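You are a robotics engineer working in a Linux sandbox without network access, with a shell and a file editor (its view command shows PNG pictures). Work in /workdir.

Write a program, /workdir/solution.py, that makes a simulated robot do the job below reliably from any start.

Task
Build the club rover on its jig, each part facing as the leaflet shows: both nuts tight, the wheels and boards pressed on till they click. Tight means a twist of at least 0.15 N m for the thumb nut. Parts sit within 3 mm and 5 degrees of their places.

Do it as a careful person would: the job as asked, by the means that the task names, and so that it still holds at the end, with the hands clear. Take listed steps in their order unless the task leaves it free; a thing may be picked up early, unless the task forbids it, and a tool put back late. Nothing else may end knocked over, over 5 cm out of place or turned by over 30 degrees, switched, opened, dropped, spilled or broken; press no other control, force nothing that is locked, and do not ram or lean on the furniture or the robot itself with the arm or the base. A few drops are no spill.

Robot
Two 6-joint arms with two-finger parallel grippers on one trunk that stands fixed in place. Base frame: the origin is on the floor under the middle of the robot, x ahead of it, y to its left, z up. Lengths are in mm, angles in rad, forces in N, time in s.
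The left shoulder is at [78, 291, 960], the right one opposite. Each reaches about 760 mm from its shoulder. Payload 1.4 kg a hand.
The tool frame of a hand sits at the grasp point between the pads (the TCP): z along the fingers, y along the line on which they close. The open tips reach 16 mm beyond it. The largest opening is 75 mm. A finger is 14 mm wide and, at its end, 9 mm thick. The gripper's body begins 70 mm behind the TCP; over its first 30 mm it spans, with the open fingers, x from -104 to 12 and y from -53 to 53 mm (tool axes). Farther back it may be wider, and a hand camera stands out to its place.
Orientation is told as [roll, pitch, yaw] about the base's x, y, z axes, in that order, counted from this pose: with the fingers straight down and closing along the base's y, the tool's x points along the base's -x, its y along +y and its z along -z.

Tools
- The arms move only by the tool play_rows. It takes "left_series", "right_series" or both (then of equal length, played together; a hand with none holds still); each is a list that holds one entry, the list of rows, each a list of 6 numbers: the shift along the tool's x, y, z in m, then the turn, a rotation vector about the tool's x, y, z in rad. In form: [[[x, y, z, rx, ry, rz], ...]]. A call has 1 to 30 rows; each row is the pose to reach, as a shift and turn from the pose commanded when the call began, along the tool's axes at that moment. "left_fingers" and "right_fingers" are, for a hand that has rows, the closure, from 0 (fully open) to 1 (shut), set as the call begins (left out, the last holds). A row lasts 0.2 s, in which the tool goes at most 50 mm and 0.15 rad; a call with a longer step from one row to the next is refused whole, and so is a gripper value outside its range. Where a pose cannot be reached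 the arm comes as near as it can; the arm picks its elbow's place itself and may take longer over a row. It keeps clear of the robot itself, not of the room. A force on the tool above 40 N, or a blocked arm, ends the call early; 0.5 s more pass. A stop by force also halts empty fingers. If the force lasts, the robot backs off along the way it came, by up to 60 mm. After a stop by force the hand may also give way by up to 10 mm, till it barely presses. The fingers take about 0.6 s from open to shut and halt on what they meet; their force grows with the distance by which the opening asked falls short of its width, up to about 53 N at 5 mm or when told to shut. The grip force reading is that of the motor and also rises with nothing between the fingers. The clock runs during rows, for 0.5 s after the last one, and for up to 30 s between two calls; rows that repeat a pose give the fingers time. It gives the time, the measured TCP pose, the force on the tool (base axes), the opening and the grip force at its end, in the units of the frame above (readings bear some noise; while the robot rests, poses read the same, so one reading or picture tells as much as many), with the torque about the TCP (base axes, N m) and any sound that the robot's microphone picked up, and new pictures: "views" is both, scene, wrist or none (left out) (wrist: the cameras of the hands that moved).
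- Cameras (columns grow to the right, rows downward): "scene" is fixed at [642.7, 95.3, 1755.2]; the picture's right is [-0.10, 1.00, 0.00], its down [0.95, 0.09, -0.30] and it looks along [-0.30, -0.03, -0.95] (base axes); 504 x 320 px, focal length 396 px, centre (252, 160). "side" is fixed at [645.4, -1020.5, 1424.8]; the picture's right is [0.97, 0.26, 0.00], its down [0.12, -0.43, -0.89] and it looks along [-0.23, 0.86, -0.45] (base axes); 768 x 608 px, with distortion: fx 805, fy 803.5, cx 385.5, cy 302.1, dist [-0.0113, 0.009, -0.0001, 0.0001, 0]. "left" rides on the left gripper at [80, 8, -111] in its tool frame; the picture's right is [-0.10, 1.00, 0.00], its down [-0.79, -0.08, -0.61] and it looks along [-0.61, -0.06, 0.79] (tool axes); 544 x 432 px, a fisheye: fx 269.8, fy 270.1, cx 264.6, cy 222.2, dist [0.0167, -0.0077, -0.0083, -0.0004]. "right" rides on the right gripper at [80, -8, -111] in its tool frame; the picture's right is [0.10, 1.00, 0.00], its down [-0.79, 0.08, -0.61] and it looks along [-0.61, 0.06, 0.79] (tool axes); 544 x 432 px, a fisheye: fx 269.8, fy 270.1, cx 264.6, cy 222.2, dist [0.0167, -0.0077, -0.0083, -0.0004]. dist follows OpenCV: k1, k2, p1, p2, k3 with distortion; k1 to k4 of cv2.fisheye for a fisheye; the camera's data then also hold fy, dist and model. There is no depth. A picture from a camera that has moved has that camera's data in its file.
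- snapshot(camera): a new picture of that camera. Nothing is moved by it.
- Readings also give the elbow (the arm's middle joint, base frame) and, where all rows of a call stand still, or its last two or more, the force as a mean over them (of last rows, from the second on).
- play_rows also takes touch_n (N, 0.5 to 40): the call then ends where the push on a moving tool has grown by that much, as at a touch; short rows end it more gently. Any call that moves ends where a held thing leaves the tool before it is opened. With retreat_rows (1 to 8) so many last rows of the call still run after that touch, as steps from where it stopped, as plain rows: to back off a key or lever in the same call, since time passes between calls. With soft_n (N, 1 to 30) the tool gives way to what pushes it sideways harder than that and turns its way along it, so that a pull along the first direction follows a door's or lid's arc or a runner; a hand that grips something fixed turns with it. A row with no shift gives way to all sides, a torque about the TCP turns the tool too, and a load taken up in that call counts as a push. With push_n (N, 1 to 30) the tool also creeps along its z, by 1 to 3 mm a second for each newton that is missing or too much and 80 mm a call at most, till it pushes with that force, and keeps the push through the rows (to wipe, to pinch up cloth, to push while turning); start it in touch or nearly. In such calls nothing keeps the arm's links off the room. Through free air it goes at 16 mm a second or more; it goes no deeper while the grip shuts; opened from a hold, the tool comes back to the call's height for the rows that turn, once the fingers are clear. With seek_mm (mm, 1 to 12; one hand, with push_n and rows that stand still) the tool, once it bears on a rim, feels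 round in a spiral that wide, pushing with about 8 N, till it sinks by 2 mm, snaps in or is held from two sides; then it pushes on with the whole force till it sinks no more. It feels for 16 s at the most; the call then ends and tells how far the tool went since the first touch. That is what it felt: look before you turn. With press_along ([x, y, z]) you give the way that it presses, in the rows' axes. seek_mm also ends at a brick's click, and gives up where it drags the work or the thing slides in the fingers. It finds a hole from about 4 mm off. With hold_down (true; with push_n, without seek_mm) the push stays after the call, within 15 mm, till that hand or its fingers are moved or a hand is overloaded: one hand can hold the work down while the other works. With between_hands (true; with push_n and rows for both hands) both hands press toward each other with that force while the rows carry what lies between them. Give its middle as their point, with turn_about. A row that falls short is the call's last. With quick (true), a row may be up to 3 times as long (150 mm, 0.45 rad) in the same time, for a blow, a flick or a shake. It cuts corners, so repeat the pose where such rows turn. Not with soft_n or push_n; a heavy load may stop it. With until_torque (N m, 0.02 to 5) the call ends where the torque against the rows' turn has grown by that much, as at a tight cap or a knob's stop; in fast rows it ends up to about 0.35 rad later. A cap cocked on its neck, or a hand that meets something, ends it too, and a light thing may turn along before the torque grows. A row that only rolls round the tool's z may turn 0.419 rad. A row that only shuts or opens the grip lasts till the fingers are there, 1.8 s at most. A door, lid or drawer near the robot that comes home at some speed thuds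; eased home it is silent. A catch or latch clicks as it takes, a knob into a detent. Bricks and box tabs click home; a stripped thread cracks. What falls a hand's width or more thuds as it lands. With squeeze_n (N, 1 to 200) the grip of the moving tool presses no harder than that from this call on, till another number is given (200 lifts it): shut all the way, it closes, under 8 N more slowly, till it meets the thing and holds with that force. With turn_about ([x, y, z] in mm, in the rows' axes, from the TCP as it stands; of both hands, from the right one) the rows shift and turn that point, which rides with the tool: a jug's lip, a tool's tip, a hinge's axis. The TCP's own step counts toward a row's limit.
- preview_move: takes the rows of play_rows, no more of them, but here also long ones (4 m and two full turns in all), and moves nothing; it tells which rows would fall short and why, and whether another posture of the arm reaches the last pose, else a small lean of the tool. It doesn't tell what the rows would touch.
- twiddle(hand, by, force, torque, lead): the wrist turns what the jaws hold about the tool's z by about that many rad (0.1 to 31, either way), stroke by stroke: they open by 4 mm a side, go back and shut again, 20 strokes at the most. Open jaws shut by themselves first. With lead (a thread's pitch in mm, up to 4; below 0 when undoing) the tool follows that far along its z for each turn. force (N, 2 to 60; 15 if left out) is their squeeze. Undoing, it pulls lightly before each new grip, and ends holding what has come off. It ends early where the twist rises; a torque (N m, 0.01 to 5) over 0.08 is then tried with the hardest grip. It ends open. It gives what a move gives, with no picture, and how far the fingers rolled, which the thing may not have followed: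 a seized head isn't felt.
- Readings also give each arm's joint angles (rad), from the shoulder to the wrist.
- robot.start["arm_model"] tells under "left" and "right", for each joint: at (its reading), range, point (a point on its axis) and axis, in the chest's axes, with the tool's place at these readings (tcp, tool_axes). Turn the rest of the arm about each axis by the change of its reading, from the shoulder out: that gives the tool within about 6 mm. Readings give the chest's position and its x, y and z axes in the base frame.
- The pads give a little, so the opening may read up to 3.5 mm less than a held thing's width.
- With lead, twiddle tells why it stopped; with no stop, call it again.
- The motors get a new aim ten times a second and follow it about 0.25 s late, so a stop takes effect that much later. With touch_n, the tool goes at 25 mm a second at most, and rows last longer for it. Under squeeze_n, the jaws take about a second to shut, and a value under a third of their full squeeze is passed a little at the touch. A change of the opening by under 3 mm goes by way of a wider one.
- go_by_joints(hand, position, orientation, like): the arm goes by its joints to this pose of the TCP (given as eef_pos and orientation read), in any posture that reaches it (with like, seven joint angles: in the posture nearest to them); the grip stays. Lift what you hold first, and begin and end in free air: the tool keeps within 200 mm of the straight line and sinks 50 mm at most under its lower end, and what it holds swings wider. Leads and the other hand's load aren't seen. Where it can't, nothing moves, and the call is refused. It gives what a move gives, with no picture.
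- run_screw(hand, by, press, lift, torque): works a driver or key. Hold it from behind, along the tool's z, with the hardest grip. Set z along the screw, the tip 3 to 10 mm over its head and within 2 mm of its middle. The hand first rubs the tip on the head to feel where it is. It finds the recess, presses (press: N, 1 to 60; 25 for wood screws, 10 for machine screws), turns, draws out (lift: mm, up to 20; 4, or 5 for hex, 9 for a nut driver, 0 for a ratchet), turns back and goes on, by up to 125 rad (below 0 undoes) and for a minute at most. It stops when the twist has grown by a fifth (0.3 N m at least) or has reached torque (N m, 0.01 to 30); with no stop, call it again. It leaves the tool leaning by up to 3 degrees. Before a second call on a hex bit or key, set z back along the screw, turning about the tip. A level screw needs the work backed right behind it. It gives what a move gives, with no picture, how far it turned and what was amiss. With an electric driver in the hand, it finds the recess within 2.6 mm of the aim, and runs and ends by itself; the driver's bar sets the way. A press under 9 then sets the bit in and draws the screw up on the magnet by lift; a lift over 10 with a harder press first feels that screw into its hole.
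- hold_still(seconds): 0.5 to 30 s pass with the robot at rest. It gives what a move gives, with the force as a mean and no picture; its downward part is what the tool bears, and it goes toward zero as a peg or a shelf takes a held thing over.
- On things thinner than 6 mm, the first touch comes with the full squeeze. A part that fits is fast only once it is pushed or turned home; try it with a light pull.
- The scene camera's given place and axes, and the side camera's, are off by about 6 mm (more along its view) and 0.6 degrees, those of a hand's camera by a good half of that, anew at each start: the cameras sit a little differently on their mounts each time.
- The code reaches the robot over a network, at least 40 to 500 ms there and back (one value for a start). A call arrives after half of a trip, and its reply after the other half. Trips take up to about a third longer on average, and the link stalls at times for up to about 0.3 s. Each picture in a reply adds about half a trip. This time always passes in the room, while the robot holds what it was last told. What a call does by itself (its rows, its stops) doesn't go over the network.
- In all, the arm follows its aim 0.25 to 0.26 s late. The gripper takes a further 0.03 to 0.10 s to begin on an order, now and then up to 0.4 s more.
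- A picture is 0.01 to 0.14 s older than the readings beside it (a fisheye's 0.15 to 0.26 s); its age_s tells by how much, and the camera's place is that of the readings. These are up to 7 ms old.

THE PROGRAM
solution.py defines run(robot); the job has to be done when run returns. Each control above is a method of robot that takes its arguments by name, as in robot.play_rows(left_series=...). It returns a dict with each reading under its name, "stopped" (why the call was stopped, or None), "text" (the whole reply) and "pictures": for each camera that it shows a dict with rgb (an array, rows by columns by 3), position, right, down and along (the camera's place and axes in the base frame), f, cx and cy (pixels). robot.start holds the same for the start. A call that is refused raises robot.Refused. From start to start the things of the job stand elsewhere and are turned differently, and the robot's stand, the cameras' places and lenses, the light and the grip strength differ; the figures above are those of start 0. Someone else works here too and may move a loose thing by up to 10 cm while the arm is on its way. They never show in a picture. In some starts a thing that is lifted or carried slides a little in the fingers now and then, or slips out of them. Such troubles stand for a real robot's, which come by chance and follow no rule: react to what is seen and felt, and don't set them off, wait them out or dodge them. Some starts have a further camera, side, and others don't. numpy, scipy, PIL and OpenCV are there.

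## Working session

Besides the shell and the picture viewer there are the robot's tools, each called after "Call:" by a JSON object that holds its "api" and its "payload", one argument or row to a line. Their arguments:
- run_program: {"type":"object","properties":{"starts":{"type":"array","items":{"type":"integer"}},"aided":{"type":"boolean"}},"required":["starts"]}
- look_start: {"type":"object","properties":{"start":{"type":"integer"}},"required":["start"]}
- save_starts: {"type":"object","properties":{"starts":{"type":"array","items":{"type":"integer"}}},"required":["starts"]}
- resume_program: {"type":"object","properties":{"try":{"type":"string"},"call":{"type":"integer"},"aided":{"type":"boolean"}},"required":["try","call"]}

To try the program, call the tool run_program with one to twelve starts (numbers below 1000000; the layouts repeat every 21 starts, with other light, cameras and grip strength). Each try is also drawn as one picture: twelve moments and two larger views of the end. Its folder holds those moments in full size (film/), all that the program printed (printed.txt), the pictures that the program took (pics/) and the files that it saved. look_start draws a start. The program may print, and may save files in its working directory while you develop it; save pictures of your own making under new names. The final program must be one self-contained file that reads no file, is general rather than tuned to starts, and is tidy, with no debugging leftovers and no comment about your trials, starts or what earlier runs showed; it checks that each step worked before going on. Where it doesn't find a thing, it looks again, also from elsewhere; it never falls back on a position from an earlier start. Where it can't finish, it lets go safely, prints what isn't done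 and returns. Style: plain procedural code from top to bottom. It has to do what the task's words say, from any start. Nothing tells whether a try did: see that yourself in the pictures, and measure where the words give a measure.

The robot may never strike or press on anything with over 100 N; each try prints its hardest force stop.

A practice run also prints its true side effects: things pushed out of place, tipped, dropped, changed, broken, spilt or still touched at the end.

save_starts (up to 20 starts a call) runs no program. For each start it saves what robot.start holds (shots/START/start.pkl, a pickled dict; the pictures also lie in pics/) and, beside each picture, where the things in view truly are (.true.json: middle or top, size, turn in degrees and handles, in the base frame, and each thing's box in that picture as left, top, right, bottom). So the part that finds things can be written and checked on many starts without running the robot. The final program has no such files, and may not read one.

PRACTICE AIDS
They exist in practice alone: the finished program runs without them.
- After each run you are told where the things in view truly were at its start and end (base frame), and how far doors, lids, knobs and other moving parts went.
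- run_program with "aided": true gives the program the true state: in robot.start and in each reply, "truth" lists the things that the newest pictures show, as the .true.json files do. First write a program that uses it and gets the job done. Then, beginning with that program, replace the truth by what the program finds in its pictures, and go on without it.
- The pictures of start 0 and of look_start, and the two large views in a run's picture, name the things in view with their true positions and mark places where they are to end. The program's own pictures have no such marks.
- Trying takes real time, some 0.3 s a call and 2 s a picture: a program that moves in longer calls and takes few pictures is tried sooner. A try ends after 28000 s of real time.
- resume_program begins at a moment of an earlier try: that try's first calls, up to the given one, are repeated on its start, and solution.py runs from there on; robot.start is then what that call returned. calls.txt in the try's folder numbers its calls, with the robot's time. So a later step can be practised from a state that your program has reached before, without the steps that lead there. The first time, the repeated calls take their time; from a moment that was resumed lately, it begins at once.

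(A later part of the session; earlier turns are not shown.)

```bash
cd /workdir; cat dev/src/k_handle.py
```

```text
# ---------------------------------------------------------------- picking up and laying down

def between_pads(grasp, tool):
    """The pose that a part takes in the hand: the pads set its side and two of its angles."""
    step = to_step(inverse(grasp) @ tool) * (1, 0, 1, 0, 1, 0)
    return inverse(grasp @ from_step(step))


def close_on(job, arm, part, move):
    """Brings the open fingers from their standoff round the part and shuts them. Gives the part's pose in the hand."""
    goal = part.pose @ move.grasp
    creep(job, arm, goal @ shift(0, 0, -14))
    hover(job, arm, goal, 1.1, 4)
    tool = inverse(part.pose) @ actual(job, arm)
    print(" close", rel(actual(job, arm), goal)[:3], end=" ")  #dbg
    if move.true is not None and part.kind.round_about is not None and rim_bite(part.kind, tool, move.true.grasp, move.true.width) < 3:
        raise Trouble(f"the fingers fall short of the {part.name}")
    stay(job, arm, 3 if move.true is None else 7, 0, squeeze_n=200 if move.true is None else 20)
    print("gap", arm.gap, move.width)  #dbg
    true = move.true or move
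    if not true.width - 5 < arm.gap < move.width + 2.5:
        raise Trouble(f"the {part.name} is not between the fingers")
    turned = np.clip((move.width - arm.gap) / max(move.width - true.width, 1), 0, 1)
    return between_pads(between(move.grasp, true.grasp, 11)[int(10 * turned)], tool)


def confirm_place(job, arm, part):
    """Looks whether the part still lies where the hand is about to reach for it, and how exactly."""
    view = hands_seen_from(job, look(job, arm))
    found = refit_lying(job, part, part.pose, [view] + part.views[:2])
    in_sight, edges, colour = presence(job, part, found.pose, view)
    print(" refit", round(found.score, 2), np.round([in_sight, edges, colour], 2), view.sure, rel(found.pose, part.pose), end="")  #dbg
    if in_sight > 0.5 and view.sure and (edges < 0.2 and colour < 0.8 or edges < 0.36 and edges * colour < 0.15):
        raise Trouble(f"the {part.name} is not where it was")
    if edges > 0.2:
        part.pose = found.pose


def pick(job, part, move):
    arm = move.arm
    print("##", part.name, arm.hand, move.width, show(move.start @ move.grasp), f"LOOSE {move.spare:.1f}" if move.true else show(move.goal @ move.grasp) if hasattr(move, "goal") else "LIFT", round(move.cost, 1), "t", job.robot.last["time_s"])  #dbg
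    part.pose = move.start
    travel_to(job, arm, part.pose @ move.grasp @ shift(0, 0, -STANDOFF), opening_for(move.width))
    confirm_place(job, arm, part)
    arm.grip = close_on(job, arm, part, move)
    arm.held, arm.width, part.origin = part, (move.true or move).width, part.pose
    lose_sight_of(part)
    if way_to_go(job, part) is None:
        glide(job, arm, shift(0, 0, 25) @ commanded(job, arm), 12)


def check_grip(job, arm, views, askew=False):
    if arm.gap < arm.width - 6:
        raise Trouble(f"the {arm.held.name} has slipped out")
    found = refit_widely(job, arm.held, arm.held.pose, views, 4, 0.2) if askew else refit_held(job, arm, views)
    grip = inverse(actual(job, arm)) @ found.pose
    print(" grip", round(found.score, 2), found.count, rel(grip, arm.grip))  #dbg
    if found.score * found.count > 8:
        arm.grip, arm.held.pose = grip, found.pose


def hand_over(job, giver, move):
    """Holds the part out for the other hand, which takes it with the grasp of `move`."""
    part, taker = giver.held, move.arm
    park(job, taker)
    travel_to(job, giver, move.start @ inverse(giver.grip))
    check_grip(job, giver, [look(job, giver)])
    travel_to(job, taker, part.pose @ move.grasp @ shift(0, 0, -STANDOFF - 15), opening_for(move.width))
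    for back in (STANDOFF, 24):
        creep(job, taker, part.pose @ move.grasp @ shift(0, 0, -back))
        found = refit_widely(job, part, part.pose, [hands_seen_from(job, look(job, taker))], 5, 0.04)
        print(" offered", round(found.score, 2), found.count, rel(found.pose, part.pose))  #dbg
        if found.score < 0.25:
            raise Trouble(f"the {taker.hand} hand does not see the {part.name} in the other")
        giver.grip, part.pose = inverse(actual(job, giver)) @ found.pose, found.pose
    taker.grip = close_on(job, taker, part, move)
    taker.held, taker.width = part, move.width
    release(job, giver, 8)
    park(job, giver)
    check_grip(job, taker, [look(job, taker)])


def relax(job, arm):
    """Takes the load off the hand where it stands."""
    play(job, arm, np.linspace(aimed(arm), arm.q + arm.lead, 4)[1:])


def release(job, arm, most=26):
    """Opens the fingers, as far as there is room, and draws them back."""
    part, arm.held = arm.held, None
    tool, heights = actual(job, arm), height_map(job, [part])[0]
    room = [clearance(heights, tool, pad_points(arm.gap + more)) for more in range(0, most + 2, 2)]
    more = max(8, 2 * np.argmin(np.r_[room, -99] > min(room[0], 1) - 0.5) - 4)
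    stay(job, arm, 3, min(75, arm.gap + more))
    for back in (12, STANDOFF):
        with suppress(Trouble):
            creep(job, arm, tool @ shift(0, 0, -back))
    return part


def lay_down(job, arm, pose):
    travel_to(job, arm, shift(0, 0, 20) @ pose @ inverse(arm.grip))
    check_grip(job, arm, [look(job, arm)])
    for height in (7, -0.5):
        creep(job, arm, shift(0, 0, height) @ pose @ inverse(arm.grip))
    arm.held.pose = pose
    lose_sight_of(release(job, arm, 16))


def put_aside(job, arm):
    """Lays the held part down on the mat as the grip allows, if possible so that it can go straight on to its place from there."""
    part, maps = arm.held, height_map(job, [arm.held])
    held = Record(poses=inverse(arm.grip)[None], widths=np.array([arm.gap + 1]).round(), costs=np.zeros(1))
    as_it_lay = pose_of(part.origin[:3, :3], -part.origin[:3, :3] @ part.kind.middle)
    as_it_lay[2, 3] += MAT - carry(as_it_lay, part.kind.shape.corners)[:, 2].min()
    stops = [(shift(*spot, 0) @ turn(2, yaw) @ as_it_lay, 9) for spot in free_spots(job, part, maps) for yaw in np.arange(12) * np.pi / 6]
    stops += set_downs(job, part, maps)
    options = {}
    for pose, risk in stops:
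        for lift in (0, 3):
            cost, poses = grasp_costs(job, arm, held, shift(0, 0, lift) @ pose @ part.kind.turns, maps)
            options.setdefault(risk, []).extend([(risk + cost[0] + lift, poses[0])] * int(np.isfinite(cost[0])))
    grasps = some_grasps(grasps_for(part.kind), thinned(grasps_for(part.kind).costs, 500))
    to_go = next(for_both_arms(job, seat_costs, part, grasps, maps))

    def whole_cost(option):
        takes = next(for_both_arms(job, grasp_costs, grasps, option[1] @ part.kind.turns[::3], maps))
        return option[0] + min((takes + to_go).min(), 10 + 8 * np.isinf(takes).all() - 8 * np.isfinite(takes).mean())
    cheapest = [option for alike in options.values() for option in sorted(alike, key=lambda option: option[0])[:12]]
    lay_down(job, arm, min(cheapest, key=whole_cost, default=(0, part.origin))[1])


def watch(job, arm, part):
    """The other hand's view of a part from the side while this hand works there, or None."""
    other, tool = job.arms[OTHER[arm.hand]], actual(job, arm)
    target = carry(part.pose, part.kind.middle)
    q, sights, fars = viewpoints(job, other, target, (180, 220, 260, 310, 370))
    free = np.flatnonzero(arms_apart(job, other, q, arm.q) > 48)
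    q, sights, fars = q[free], sights[free], fars[free]
    own = unit(target - (tool @ mount_pose(arm))[:3, 3])
    scene = [(gripper(arm.gap), tool)] + known_parts(job, part)
    spots = carry(part.pose, part.kind.shape.corners[::len(part.kind.shape.corners) // 7]) * 0.9 + 0.1 * target
    hidden = np.mean([cast(scene, shift(spot), -sights)[0] < 500 for spot in spots], 0)
    cost = fars / 150 - 1.5 * norm(np.cross(sights, own)) + 0.15 * norm(q - other.q) + 2 * hidden + 3 * np.abs(sights[:, 2] + 0.6)
    for index in np.argsort(cost)[:6]:
        if route(job, other, q[index]) is not None:
            print(" watch", fars[index], round(hidden[index], 1), sights[index].round(1), end="")  #dbg
            return look_from(job, other, q[index])
    return None


# ---------------------------------------------------------------- putting in

MOST_LEAD = 70.0
FEELING_SPOTS = np.array([(radius * np.cos(2.4 * n), radius * np.sin(2.4 * n)) for n, radius in enumerate((0, 1.2, 1.2, 1.4, 1.6, 1.8))])


def way_left(job, arm, seat):
    """How far the held part still is from its seat, along its way in."""
    return (job.chassis @ seat - arm.held.pose)[:3, 3] @ arm.held.way


def on_way(job, arm, seat, left):
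    """The tool's pose when the held part is still `left` mm from its seat, which is given in the chassis' frame."""
    return shift(-arm.held.way * left) @ job.chassis @ seat @ inverse(arm.grip)


def press(job, arm, tools, forces):
    """Plays tool poses while the soft joints press the held part on with these forces."""
    part = arm.held
    q = joints_for(job, arm, np.array(tools))
    give = [force_offset(job, arm, q[-1], carry(part.pose, part.plug), force) for force in np.eye(3)]
    return play(job, arm, q + arm.lead + np.array(forces) @ give)


def is_in(job, arm, seat):
    return clicked(job) or way_left(job, arm, seat) < arm.held.stroke - arm.held.drop - arm.held.sink


def corner_first(job, arm, seat):
    """Dips one corner of the held part into its bay, slides it into the bay's corner and levels it there."""
    part, maps = arm.held, height_map(job, [arm.held])
    at_rim, options = on_way(job, arm, seat, part.stroke - part.drop), []
    for toward in np.array([(x, y, 0) for x in SIDES for y in SIDES[part.kind is MOTOR:]]):
        low = (at_rim @ arm.grip)[:3, 3] + (toward - UP) * part.foot
        slant = np.array([0, 0, 0, -0.065 * toward[1], 0.13 * toward[0], 0])
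        deepest = shift(low - 3 * UP) @ from_step(slant) @ shift(-low) @ at_rim
        room = np.minimum([clearance(maps[1], deepest, pad_points(arm.gap)), clearance(maps[1], deepest, body_points(arm.gap)) - 4,
                           solve(job, arm, shift(7 * UP + 4 * toward) @ deepest)[1] * 60], 3)
        options.append((norm(low - at_rim[:3, 3]) / 30 - room.min() - 0.2 * room.sum(), toward, low, slant))
    _, toward, low, slant = min(options, key=lambda option: option[0])

    def tool(offset, share=1.0):
        return shift(low + offset) @ from_step(share * slant) @ shift(-low) @ at_rim
    start, end = -toward * (2.5, 3.5, 0), 4 * toward
    hover(job, arm, tool(start + 4 * UP), (1.2, 1.8, 2), 3, arm.grip)
    print("  hover", toward[:2], rel(part.pose, tool(start + 4 * UP) @ arm.grip)[:3], end="")  #dbg
    offsets = np.r_[np.linspace(start + 4 * UP, start - 3 * UP, 6)[1:], np.linspace(start, end, 7)[1:] - 3 * UP]
    tools = [tool(offset) for offset in offsets] + [tool(end - (4 - share) * UP, share) for share in np.linspace(1, 0, 7)[1:]]
    press(job, arm, tools, np.outer([0, 0, 0, 0.8, 1.6] + [2] * 12, -UP))
    print(" level", rel(part.pose, job.chassis @ seat)[:3], end="")  #dbg
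    there = (part.pose - at_rim @ arm.grip)[:3, 3] * (1, 1, 0) - 0.5 * toward
    press(job, arm, [tool(offset - 5.5 * UP, 0) for offset in np.linspace(end, there, 4)[1:]], [-2 * UP] * 3)
    print(" end", rel(part.pose, job.chassis @ seat), is_in(job, arm, seat))  #dbg
    return is_in(job, arm, seat)


def feel_in(job, arm, seat, aside):
    """Sets the held part on the rim of its place, a little `aside`, and feels about, pressing lightly, until it slips in."""
    part = arm.held
    rim, level = part.stroke - part.drop, part.way == 0
    aim = shift(aside @ np.eye(3)[level]) @ seat
    hover(job, arm, on_way(job, arm, aim, rim + 3), np.where(level, 0.7, 1.5), 4, arm.grip @ shift(part.plug))
    print("  hover", rel(part.pose, job.chassis @ seat), end="")  #dbg
    press(job, arm, [on_way(job, arm, aim, rim + left) for left in (2, 1, 0, -1, -2, -3, -3)], np.outer((0, 0, 0, 0, 0.5, 1, 1.6), part.way))
    lead, drag, middle, spots = np.zeros(3), 2.0, carry(job.chassis @ seat, part.plug), list(FEELING_SPOTS[:5] @ np.eye(3)[level])
    for _ in range(9):
        print(" ", rel(part.pose, job.chassis @ seat)[:3], end="")  #dbg
        if is_in(job, arm, seat) or not spots:
            break
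        way = unit((middle + spots[0] - carry(part.pose, part.plug)) * level)
        leads = np.linspace(lead, spots[0] + drag * way, 5)[1:]
        press(job, arm, [shift(step) @ on_way(job, arm, seat, rim - 3) for step in leads], [1.3 * part.way] * 4)
        short = (middle + spots[0] - carry(part.pose, part.plug)) @ way
        lead, drag, spots = leads[-1], np.clip(drag + 0.7 * short, 0.5, 9), spots[int(short < 2):]
    print(" ", is_in(job, arm, seat))  #dbg
    return is_in(job, arm, seat)


def push_home(job, arm, seat):
    """Presses the held part home; a part that should click is pressed harder until it does. Tells whether it is home."""
    part = arm.held
    yielding = force_offset(job, arm, arm.q, carry(part.pose, part.plug), part.way)
    most = MOST_LEAD / apart(actual(job, arm), true_tool(job, arm, arm.q + yielding))[0]
    for force in np.unique(np.minimum(part.forces, most)):
        if clicked(job):
            break
        aside = (part.pose - job.chassis @ seat)[:3, 3] * (part.way == 0)
        goal = shift(0.7 * aside) @ on_way(job, arm, seat, -part.drop if part.clicks else 0)
        press(job, arm, [goal] * 3, np.outer((0.7, 0.85, 1), force * part.way))
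        print("  push", round(force, 1), rel(part.pose, job.chassis @ seat)[:3], *job.heard, end="")  #dbg
    print()  #dbg
    return clicked(job) or not part.clicks


def clicked(job):
    """Whether the last thing heard since the part came to its place was a click rather than a coming off."""
    sounds = [sound for sound in job.heard if sound in ("snap", "click", "pop")]
    return bool(sounds) and sounds[-1] != "pop"


def measure(job, arm, watched):
    """Looks at the held part and the chassis with both hands' cameras."""
    views = [look(job, arm)] + ([hands_seen_from(job, look(job, job.arms[OTHER[arm.hand]]))] if watched else [])
    refit_chassis(job, views)
    if arm.held is not None:
        check_grip(job, arm, views)
    return views


def off_home(job, part):
    """How far a part is from its place along its way in and across it, and by how many degrees it is turned."""
    homes = job.chassis @ part.home @ part.kind.turns
    angle = apart(homes, part.pose)[1].min()
    if part.kind.round_about is not None:
        angle = np.degrees(np.arccos(min(homes[0, :3, part.kind.round_about] @ part.pose[:3, part.kind.round_about], 1)))
    left = (homes[0] - part.pose)[:3, 3]
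    return left @ part.way, norm(left * (part.way == 0)), angle


def way_to_go(job, part):
    """For a nut on its stud, a wheel on its shaft or a board in its socket, the way that is left. Else None."""
    along, across, angle = off_home(job, part)
    engaged = (part.clicks or part.kind is NUT) and -3 < along < part.stroke - 1.5 and across < 2.5 and angle < 8
    return along if engaged else None


def put_in(job, arm, goal):
    """Brings the held part into its place, lets go and looks where it has come to rest."""
    part, seat, views = arm.held, inverse(job.chassis) @ goal, []
    job.heard = []
    if way_to_go(job, part) is None:
        travel_to(job, arm, on_way(job, arm, seat, part.stroke - part.drop + 8))
        views = [look(job, arm)]
        check_grip(job, arm, views)
        views += [view for view in [watch(job, arm, part)] if view]
        refit_chassis(job, views)
        check_grip(job, arm, views)
        for attempt, aside in enumerate(FEELING_SPOTS[[0, 0, 1, 2, 3, 0, 4, 5]]):
            if attempt:
                creep(job, arm, on_way(job, arm, seat, part.stroke - part.drop + 7))
                measure(job, arm, len(views) > 1)
            if corner_first(job, arm, seat) if part.foot else feel_in(job, arm, seat, aside):
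                if push_home(job, arm, seat):
                    break
                relax(job, arm)
                measure(job, arm, len(views) > 1)
                if (way_to_go(job, part) or 9) < 3.5:
                    break
        else:
            creep(job, arm, on_way(job, arm, seat, part.stroke - part.drop + 9))
            raise Trouble(f"the {part.name} does not go in")
    else:
        push_home(job, arm, seat)
    relax(job, arm)
    release(job, arm)
    part.pose = job.chassis @ shift(-part.way * 5 * (part.kind is NUT)) @ pose_of(seat[:3, :3], part.home[:3, 3])
    if part.kind is CLAMP:
        homes = job.chassis @ part.home @ part.kind.turns
        part.pose = homes[apart(homes, part.pose)[1].argmin()]
    part.fast = clicked(job)
    check_place(job, part, measure(job, arm, len(views) > 1))


def check_place(job, part, views):
    """Finds a part at or near its place and notes whether it is done."""
    found = refit(job, part, part.pose, views)
    part.pose = found.pose
    lose_sight_of(part)
    along, across, angle = off_home(job, part)
    print(" END", round(found.score, 2), np.round([along, across, angle], 1), "chassis", rel(job.chassis @ shift(0, 0, DECK), shift(0, 0, DECK))[[0, 1, 5]], job.heard)  #dbg
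    part.plain = found.score > 0.3 and way_to_go(job, part) is not None
    if part.clicks:
        part.done = part.fast
    else:
        part.done = (part.fast or part.kind is not NUT) and found.score > 0.25 and abs(along) < 2 and across < 2.6 and angle < 4.5
    if part.done and part.clicks:
        part.pose = job.chassis @ part.home


def fetch(job, part, move):
    """Takes a part from an awkward place to the open mat."""
    if move is None:
        raise Trouble(f"no hand can get at the {part.name}")
    pick(job, part, move)
    check_grip(job, move.arm, [look(job, move.arm)], askew=move.true is not None)
    put_aside(job, move.arm)


def move_part(job, part):
    """Takes a part to its place, or to where it can be grasped better."""
    move = plan_move(job, part)
    if move is None:
        return fetch(job, part, plan_fetch(job, part))
    pick(job, part, move)
    if move.taker is not None:
        print("## over to", move.taker.width, show(move.taker.start @ move.taker.grasp), show(move.taker.goal @ move.taker.grasp))  #dbg
        hand_over(job, move.arm, move.taker)
        move = move.taker
    if move.final:
        put_in(job, move.arm, move.goal)
    else:
        lay_down(job, move.arm, move.goal)
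```

```bash
cd /workdir; cat dev/src/j_plan.py; cat dev/src/i_find.py
```

```text
# ---------------------------------------------------------------- choosing grasps

def grasps_for(kind):
    if kind.grasps is None:
        kind.grasps = grasps_of(kind.shape, kind.pinches)
    return kind.grasps


def some_grasps(grasps, chosen):
    return Record(poses=grasps.poses[chosen], widths=grasps.widths[chosen], costs=grasps.costs[chosen])


def seat_costs(job, arm, part, grasps, maps):
    """For each grasp the cost of bringing the part into its place, and the part's pose there.

    The part goes the last `drop` mm without the fingers needing room. The clamp's holes allow a slant.
    """
    slants = np.array((0, 4, -4, 8, -8) if part.kind is CLAMP else (0,))
    seats = job.chassis @ shift(-part.way * part.drop) @ part.home @ turn(0, np.radians(slants))[:, None] @ part.kind.turns
    seats = seats.reshape(-1, 4, 4)
    sunk = shift(1.5 * part.way - 2.5 * UP) if part.kind is WHEEL else EYE
    cost = grasp_table(job, arm, grasps, sunk @ seats, maps, 2, -part.way * (part.stroke + 8 - part.drop))[0]
    cost += np.repeat(np.abs(slants) / 8, len(part.kind.turns))[:, None]
    return cost.min(0), seats[cost.argmin(0)]


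def free_spots(job, part, maps):
    """A few well separated spots on the mat where there is room to lay the part down, out of the wheels' way, the best first."""
    free = (maps[1] < MAT + 1) & (maps[0] > MAT - 0.01)
    room = cv2.distanceTransform(free.astype(np.uint8), cv2.DIST_L2, 3)
    spots = np.mgrid[-330:331:10, -140:121:10].reshape(2, -1).T
    spare = room[spots[:, 1] - MAP_CORNER[1], spots[:, 0] - MAP_CORNER[0]] - part.kind.radius
    feet = carry(inverse(job.jig), np.array(list(ARM_FOOT.values())))[:, :2]
    awkward = np.abs(norm(spots[:, None] - feet) - 400)
    spare[(np.abs(spots[:, 0]) < 130 + part.kind.radius) & (spots[:, 1] > 25 - part.kind.radius)] = 0
    cost = np.where(spare > 4, awkward.min(1) / 100 + awkward.max(1) / 200 - np.minimum(spare, 30) / 20, np.inf)
    chosen = []
    while np.isfinite(cost.min()) and len(chosen) < 4:
        chosen.append(spots[cost.argmin()])
        cost[norm(spots - chosen[-1]) < 90] = np.inf
    return chosen


def set_downs(job, part, maps):
    """Poses in which the part may be laid down on the way, each with a cost for the chance that it topples."""
    for spot in free_spots(job, part, maps):
        for rest in part.kind.rests:
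            if rest.tipping > 9:
                round_on_top = part.kind.round_about is not None and abs(rest.pose[2, part.kind.round_about]) > 0.9
                for yaw in range(0, 1 if round_on_top else 360, 30):
                    yield shift(*spot, MAT) @ turn(2, np.radians(yaw)) @ rest.pose, 3 + 12 / rest.tipping


def thinned(cost, count):
    """Indices of the cheapest few grasps and of an even choice among the other possible ones."""
    possible = np.flatnonzero(np.isfinite(cost))
    return np.r_[possible[np.argsort(cost[possible])[:count // 4]], possible[::len(possible) // count + 1]]


def meeting_poses(job):
    """Poses of a part, turned every way, low over the bench between the two arms."""
    poses = np.tile(EYE, (1500, 1, 1))
    poses[:, :3, :3] = Rotation.random(len(poses), random_state=0).as_matrix()
    poses[:, :3, 3] = carry(inverse(job.jig), np.array([(420, 0, 880), (480, 0, 890), (390, 0, 900)]))[np.arange(len(poses)) % 3]
    return poses


def hands_apart(giving, width, takings, widths):
    """The least distance between a gripper on a part and another one at each of these grasps, also while that one comes."""
    space = np.zeros(len(takings))
    for other in np.unique(widths):
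        points = np.r_[pad_points(other + 10)[::2], pad_points(other, False)[:40], body_points(other + 10)[::2]]
        poses = inverse(giving) @ takings[widths == other]
        poses = np.float32([poses, shift(0, 0, 14) @ poses, poses @ shift(0, 0, -14)])
        space[widths == other] = distance_to_gripper(carry(poses, np.float32(points)), width).min((0, 2))
    return space


def meeting_room(job, arm, tools):
    """The room that an arm has to its limits at these poses in the air and on the way to them."""
    room = np.minimum(solve(job, arm, tools)[1], solve(job, arm, tools @ shift(0, 0, -STANDOFF - 20))[1])
    return np.where(tools[..., 2, 2] < 0.1, room, 0)


def meeting_ease(job, giver, giving, taking, poses, maps):
    """How well two hands can hold a part at each of these poses: the least of their margins, 1 being ample."""
    taker = job.arms[OTHER[giver.hand]]
    holds = (giver, poses @ giving), (taker, poses @ taking)
    q, other_q = [solve(job, arm, tools)[0] for arm, tools in holds]
    margins = [meeting_room(job, arm, tools) / 0.6 for arm, tools in holds]
    margins += [clearance(maps[2], tools, body_points(40)[::2]) / 70 for _, tools in holds]
    margins += [arms_apart(job, giver, q, other_q, ARM_BALLS) / 70, arms_apart(job, taker, other_q, q, ARM_BALLS) / 70]
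    return np.min(margins, 0)


def best_meeting(job, giver, giving, taking, pose, maps):
    random = np.random.default_rng(0)
    for size in np.geomspace(1, 0.3, 6):
        steps = random.normal(0, size, (100, 6)) * (25, 25, 25, 0.15, 0.15, 0.15)
        tried = pose @ np.array([EYE] + [from_step(step) for step in steps])
        ease = meeting_ease(job, giver, giving, taking, tried, maps)
        pose = tried[(np.minimum(ease, 0.9) - tried[:, 2, 3] / 600).argmax()]
    return pose


def hand_overs(job, giver, grasps, givings, to_go, maps):
    """For grasps of one hand, the cheapest way on by the other hand: cost, the other's grasp, and where they meet."""
    meetings, takings = meeting_poses(job), np.unique(thinned(to_go, 50))
    taken = some_grasps(grasps, takings)
    their_room = meeting_room(job, job.arms[OTHER[giver.hand]], meetings[:, None] @ taken.poses)
    for index in givings if len(takings) else ():
        giving = grasps.poses[index]
        room = np.minimum(meeting_room(job, giver, meetings @ giving)[:, None], their_room)
        space = hands_apart(giving, grasps.widths[index], taken.poses, taken.widths)
        cost = to_go[takings] + 2 * taken.poses[:, :3, 2] @ giving[:3, 2] + np.maximum(9 - space, 0) / 2 + 0.4 / np.maximum(room.max(0), 0.1)
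        cost[(space < 2) | (room.max(0) < 0.15)] = np.inf
        for choice in np.argsort(cost)[:min(3, np.isfinite(cost).sum())]:
            poses = meetings[np.argsort(-room[:, choice])[:8]]
            ease = meeting_ease(job, giver, giving, taken.poses[choice], poses, maps)
            if ease.max() > 0.25:
                yield index, cost[choice] + 4, takings[choice], poses[ease.argmax()]
                break


def for_both_arms(job, costs, *arguments):
    """A table of costs and one of poses, a row for each arm."""
    return map(np.array, zip(*[costs(job, arm, *arguments) for arm in job.arms.values()]))


def plan_move(job, part):
    """The next move with a part: which arm takes it how, who takes it over, and where it goes. None if there is none.

    The move is final if it ends at the part's place. Otherwise the part is laid down to be grasped anew.
    """
    maps, grasps, turns = height_map(job, [part]), grasps_for(part.kind), part.kind.turns
    takes, lying = for_both_arms(job, grasp_costs, grasps, part.pose @ turns, maps)
    to_go, goals = for_both_arms(job, seat_costs, part, grasps, maps)
    takes += np.random.default_rng(part.tries).random(takes.shape) * min(part.tries, 3) * 0.4
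    final, passed_to = np.ones(to_go.shape, bool), np.full(to_go.shape, -1)
    if (takes + to_go).min() > 7.5 and np.isfinite(takes).any():
        chosen = np.unique(np.concatenate([thinned(cost, 70) for cost in (*takes, *to_go, grasps.costs)]))
        grasps = some_grasps(grasps, chosen)
        takes, lying, to_go, goals, final, passed_to = [table[:, chosen] for table in (takes, lying, to_go, goals, final, passed_to)]
        stops = [(*for_both_arms(job, grasp_costs, grasps, pose @ turns, maps), risk) for pose, risk in set_downs(job, part, maps)]
        direct, seats = to_go.copy(), goals.copy()
        for givings in (takes + np.inf, takes, np.min([takes] + [stop[0] for stop in stops], 0)):
            for hand, arm in enumerate(job.arms.values()):
                for index, cost, taking, pose in hand_overs(job, arm, grasps, np.unique(thinned(givings[hand], 60)), direct[1 - hand], maps):
                    if cost < to_go[hand, index]:
                        to_go[hand, index], goals[hand, index], passed_to[hand, index] = cost, pose, taking
            for cost, poses, risk in stops * 3:
                through = cost + (cost + to_go).min() + risk
                better = through < to_go
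                to_go[better], goals[better], final[better], passed_to[better] = through[better], poses[better], False, -1
            if (takes + to_go).min() < 12:
                break
    hand, index = np.unravel_index((takes + to_go).argmin(), takes.shape)
    if not np.isfinite(to_go[hand, index]) or takes[hand, index] > 4.5:
        return None
    move = Record(arm=job.arms[HANDS[hand]], grasp=grasps.poses[index], width=grasps.widths[index], start=lying[hand, index],
                  goal=goals[hand, index], final=final[hand, index], taker=None, true=None)
    move.cost = (takes + to_go).min()  #dbg
    taking = passed_to[hand, index]
    if taking >= 0:
        move.goal = best_meeting(job, move.arm, move.grasp, grasps.poses[taking], move.goal, maps)
        move.taker = Record(arm=job.arms[HANDS[1 - hand]], grasp=grasps.poses[taking], width=grasps.widths[taking], start=move.goal,
                            goal=seats[1 - hand, taking], final=True, true=None)
    return move


# ---------------------------------------------------------------- parts that lie awkwardly

MOST_SKEW = np.radians(36)


@lru_cache(None)
def close_hull(hand, gap):
    """Points on a gripper's body and on the very barrel of its camera."""
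    body, barrel = body_points(gap), rod("grey", 2, (0, 0), (-26, 21), (2, 21), sides=8)
    return np.r_[body[body[:, 0] < 60], carry(shift(80, 8 if hand == "left" else -8, -111) @ turn(1, -0.657), barrel.corners)]


def pinched_span(points, inset):
    """Where points, given in the tool's frame, begin and end between fingers that are taken as `inset` smaller all round."""
    x, y, z = np.moveaxis(points, -1, 0)
    between_fingers = (z < 16 - inset) & (x < 7 - inset) & (x > np.minimum(1.2 * z - 20, -7) + inset)
    return np.where(between_fingers, y, 99).min(1), np.where(between_fingers, y, -99).max(1)


def skin_of(kind):
    return np.float32(np.r_[appearances(kind)[0].reshape(-1, 3)[::53], kind.shape.points[::len(kind.shape.points) // 400 + 1]])


def rim_bite(kind, poses, true_poses, widths):
    """How far within the pads' outline a round part has the two opposite spots where it is to be pinched. Else it squirts out."""
    x, _, z = np.moveaxis(carry(np.float32(inverse(poses)), skin_of(kind)), -1, 0)
    within = np.min([16 - z, 7 - x, 0.7 * (x - np.minimum(1.2 * z - 20, -7))], 0)
    across = carry(np.float32(inverse(true_poses)), skin_of(kind))[..., 1]
    return np.min([np.where(side * across > np.array(widths)[..., None] / 2 - 0.15, within, -20).max(-1) for side in SIDES], 0)


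def rate_askew(job, arm, part, true, skews, maps):
    """For true grasps changed by small steps: the new grasps, their widths, and how many mm they have to spare."""
    poses = np.tile(EYE, (len(skews), 1, 1))
    poses[:, :3, :3], poses[:, :3, 3] = Rotation.from_rotvec(skews[:, 3:]).as_matrix(), skews[:, :3]
    poses = true.poses @ poses
    local = carry(np.float32(inverse(poses)), skin_of(part.kind))
    low, high = pinched_span(local, -2)
    poses[:, :3, 3] += poses[:, :3, 1] * (low + high)[:, None] / 2
    widths, tools = np.clip(np.ceil((high - low) / 2) * 2, 4, 70), part.pose @ poses
    bite = sum(np.clip(np.diff(pinched_span(local, inset), axis=0)[0] - true.widths + 4, -2, 2) for inset in (2, 3.5, 5)) / 2 + 1.5
    if part.kind.round_about is not None:
        bite = np.minimum(bite, rim_bite(part.kind, poses, true.poses, true.widths) - 3.5)
    q, reach = solve(job, arm, np.array([tools, shift(0, 0, 25) @ tools, tools @ shift(0, 0, -STANDOFF)]))
    reach = np.minimum((reach - 0.015) * 70, wrist_room(job, arm, q, maps[1]) - 8).min(0)
    spare = np.min([bite, reach, 68 - high + low, local[..., 2].min(1) + 38, (MOST_SKEW - norm(skews[:, 3:])) * 40], 0)
    for width in np.unique(widths):
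        chosen, gap = widths == width, min(width + 6, 75)
        spare[chosen] = np.min([spare[chosen], clearance(maps[1], tools[chosen], close_hull(arm.hand, gap)) - 1,
                                2 * clearance(maps[0], tools[chosen], pad_points(gap)) + 1], 0)
    return poses, widths, spare


def plan_askew(job, part, maps):
    """A grasp that misses a pinch's direction by some degrees, or None. It serves to lift a part that no true grasp reaches."""
    grasps, random, options = grasps_for(part.kind), np.random.default_rng(part.tries), []
    grasps = Record(poses=(part.kind.turns[:, None] @ grasps.poses).reshape(-1, 4, 4), widths=np.tile(grasps.widths, len(part.kind.turns)))
    downward = np.flatnonzero((part.pose @ grasps.poses)[:, 2, 2] < -0.3)
    for arm in job.arms.values():
        index, skews = random.choice(downward, 5000), np.zeros((5000, 6))
        for size in np.geomspace(1, 0.1, 9):
            skews += random.normal(0, size, skews.shape) * (3, 0, 2, 0.3, 0.15, 0.3)
            true = Record(poses=grasps.poses[index], widths=grasps.widths[index])
            poses, widths, spare = rate_askew(job, arm, part, true, skews, maps)
            slope = np.abs((part.pose @ poses)[:, 2, 1])
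            best = np.argsort(4 * slope + 2 * norm(skews[:, 3:]) + np.maximum(norm(skews[:, :3]) - 5, 0) - spare)[:int(20 + 100 * size)]
            options.append(Record(arm=arm, grasp=poses[best[0]], width=widths[best[0]], start=part.pose, spare=spare[best[0]],
                                  true=Record(grasp=true.poses[best[0]], width=true.widths[best[0]]),
                                  cost=9 - spare[best[0]] + 4 * slope[best[0]] + 2 * norm(skews[best[0], 3:])))
            index, skews = [np.repeat(table[best], 800 // len(best), 0) for table in (index, skews)]
    job.askew = max(options, key=lambda option: option.spare)  #dbg
    return min((option for option in options if option.spare > -2), key=lambda option: option.cost, default=None)


def plan_fetch(job, part):
    """The surest grasp, true or else askew, to lift a part from where it lies, wherever it may go then. None if there is none."""
    maps, grasps = height_map(job, [part]), grasps_for(part.kind)
    costs, lying = for_both_arms(job, grasp_costs, grasps, part.pose @ part.kind.turns, maps, 4)
    costs += np.random.default_rng(part.tries).random(costs.shape) * min(part.tries, 3) * 0.3
    hand, index = np.unravel_index(costs.argmin(), costs.shape)
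    if costs.min() > 4.5:
        return plan_askew(job, part, maps)
    return Record(arm=job.arms[HANDS[hand]], grasp=grasps.poses[index], width=grasps.widths[index], start=lying[hand, index],
                  true=None, cost=costs.min())


# ---------------------------------------------------------------- finding the parts

def surroundings(job, part):
    return [(job.setting, EYE)] + known_parts(job, part)


def hands_seen_from(job, view):
    """The view, with the robot's own stand and other gripper among the things that may hide something."""
    other = job.arms[OTHER[view.hand]]
    view.near = view.near[:1] + [(gripper(other.gap), actual(job, other)), (ROBOT_PLATE, inverse(job.jig))]
    return view


def refit(job, part, pose, views, doubt=(3, 3, 3, 0.08, 0.08, 0.08), reaches=(8, 4, 2)):
    return fit_edges(part.kind.shape, pose, views, surroundings(job, part), doubt, reaches, shift(part.kind.middle))


def refit_widely(job, part, pose, views, far, angle):
    """Fits a part whose pose may be off by about so many mm and rad."""
    random, middle = np.random.default_rng(0), shift(part.kind.middle)
    doubt = np.array([far] * 3 + [angle] * 3)
    best = refit(job, part, pose, views, doubt * 0.7)
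    for step in random.normal(0, 0.7, (14 if best.score < 0.5 else 0, 6)) * doubt:
        found = fit_edges(part.kind.shape, pose @ middle @ from_step(step) @ inverse(middle), views, surroundings(job, part),
                          doubt * 0.7, (8, 4, 2), middle, pose)
        best = found if found.score > 1.03 * best.score else best
    return best


def laid_flat(job, part, pose):
    """The resting pose next to this one if the floor under the part is level, else None."""
    kind = part.kind
    corners = carry(pose, kind.shape.corners)
    floors = corners[:, 2] - clearance(height_map(job, [part])[0], pose, kind.shape.corners[:, None])
    low = corners[:, 2] < corners[:, 2].min() + 3
    for rest in kind.rests:
        ups = (rest.pose @ kind.turns)[:, 2, :3]
        up = pose[:3, :3] @ ups[(ups @ pose[2, :3]).argmax()]
        if up[2] > np.cos(np.radians(9)):
            middle = carry(pose, kind.middle)
            flat = shift(middle) @ from_step(np.r_[0, 0, 0, np.cross(up, (0, 0, 1))]) @ shift(-middle) @ pose
            drop = carry(flat, kind.shape.corners)[:, 2].min() - floors[low].max()
            if abs(drop) < 3 and (floors[low] > floors[low].max() - 0.5).mean() > 0.3:
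                return shift(0, 0, -drop) @ flat
    return None


def refit_lying(job, part, pose, views, reaches=(6, 3, 2)):
    """Fits a loose part, flat on the floor if it seems to lie so."""
    found = refit(job, part, pose, views, (2, 2, 1, 0.04, 0.04, 0.04), reaches)
    flat = laid_flat(job, part, found.pose)
    if flat is not None:
        pivot = inverse(flat) @ shift(carry(flat, part.kind.middle))
        lying = fit_edges(part.kind.shape, flat, views, surroundings(job, part), (2, 2, 0.2, 0.001, 0.001, 0.04), (3, 2), pivot)
        if lying.score > 0.88 * found.score:
            return lying
    return found


def refit_held(job, arm, views):
    """Fits the held part, which can hardly move but along the pads. Where it doesn't fit, it may have slid there."""
    def fit(slide):
        grip = from_step(slide) @ arm.grip
        return fit_edges(arm.held.kind.shape, actual(job, arm) @ grip, views, surroundings(job, arm.held),
                         (1.5, 0.6, 1.5, 0.015, 0.06, 0.015), (8, 4, 2), inverse(grip))
    found = fit(np.zeros(6))
    if found.score < 0.4:
        slid = max((fit(np.array([x, 0, z, 0, angle, 0])) for x in (-4, 0, 4) for z in (-1, 4) for angle in (-0.22, 0, 0.22)),
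                   key=lambda found: found.score)
        if slid.score > 1.2 * found.score:
            return slid
    return found


def refit_chassis(job, views):
    """The chassis has some play in the jig; the parts that are built in go with it."""
    found = fit_edges(CHASSIS, job.chassis, views, [(BENCH, EYE)] + known_parts(job), (0.7, 0.7, 0.1, 0.001, 0.001, 0.007), (4, 2), shift(0, 0, DECK))
    if found.score > 0.25:
        for part in job.parts:
            if part.done:
                part.pose = found.pose @ inverse(job.chassis) @ part.pose
        job.chassis = found.pose
        job.setting = model(BENCH.solids + [moved(solid, found.pose) for solid in CHASSIS.solids], 3)
    return found.score
```

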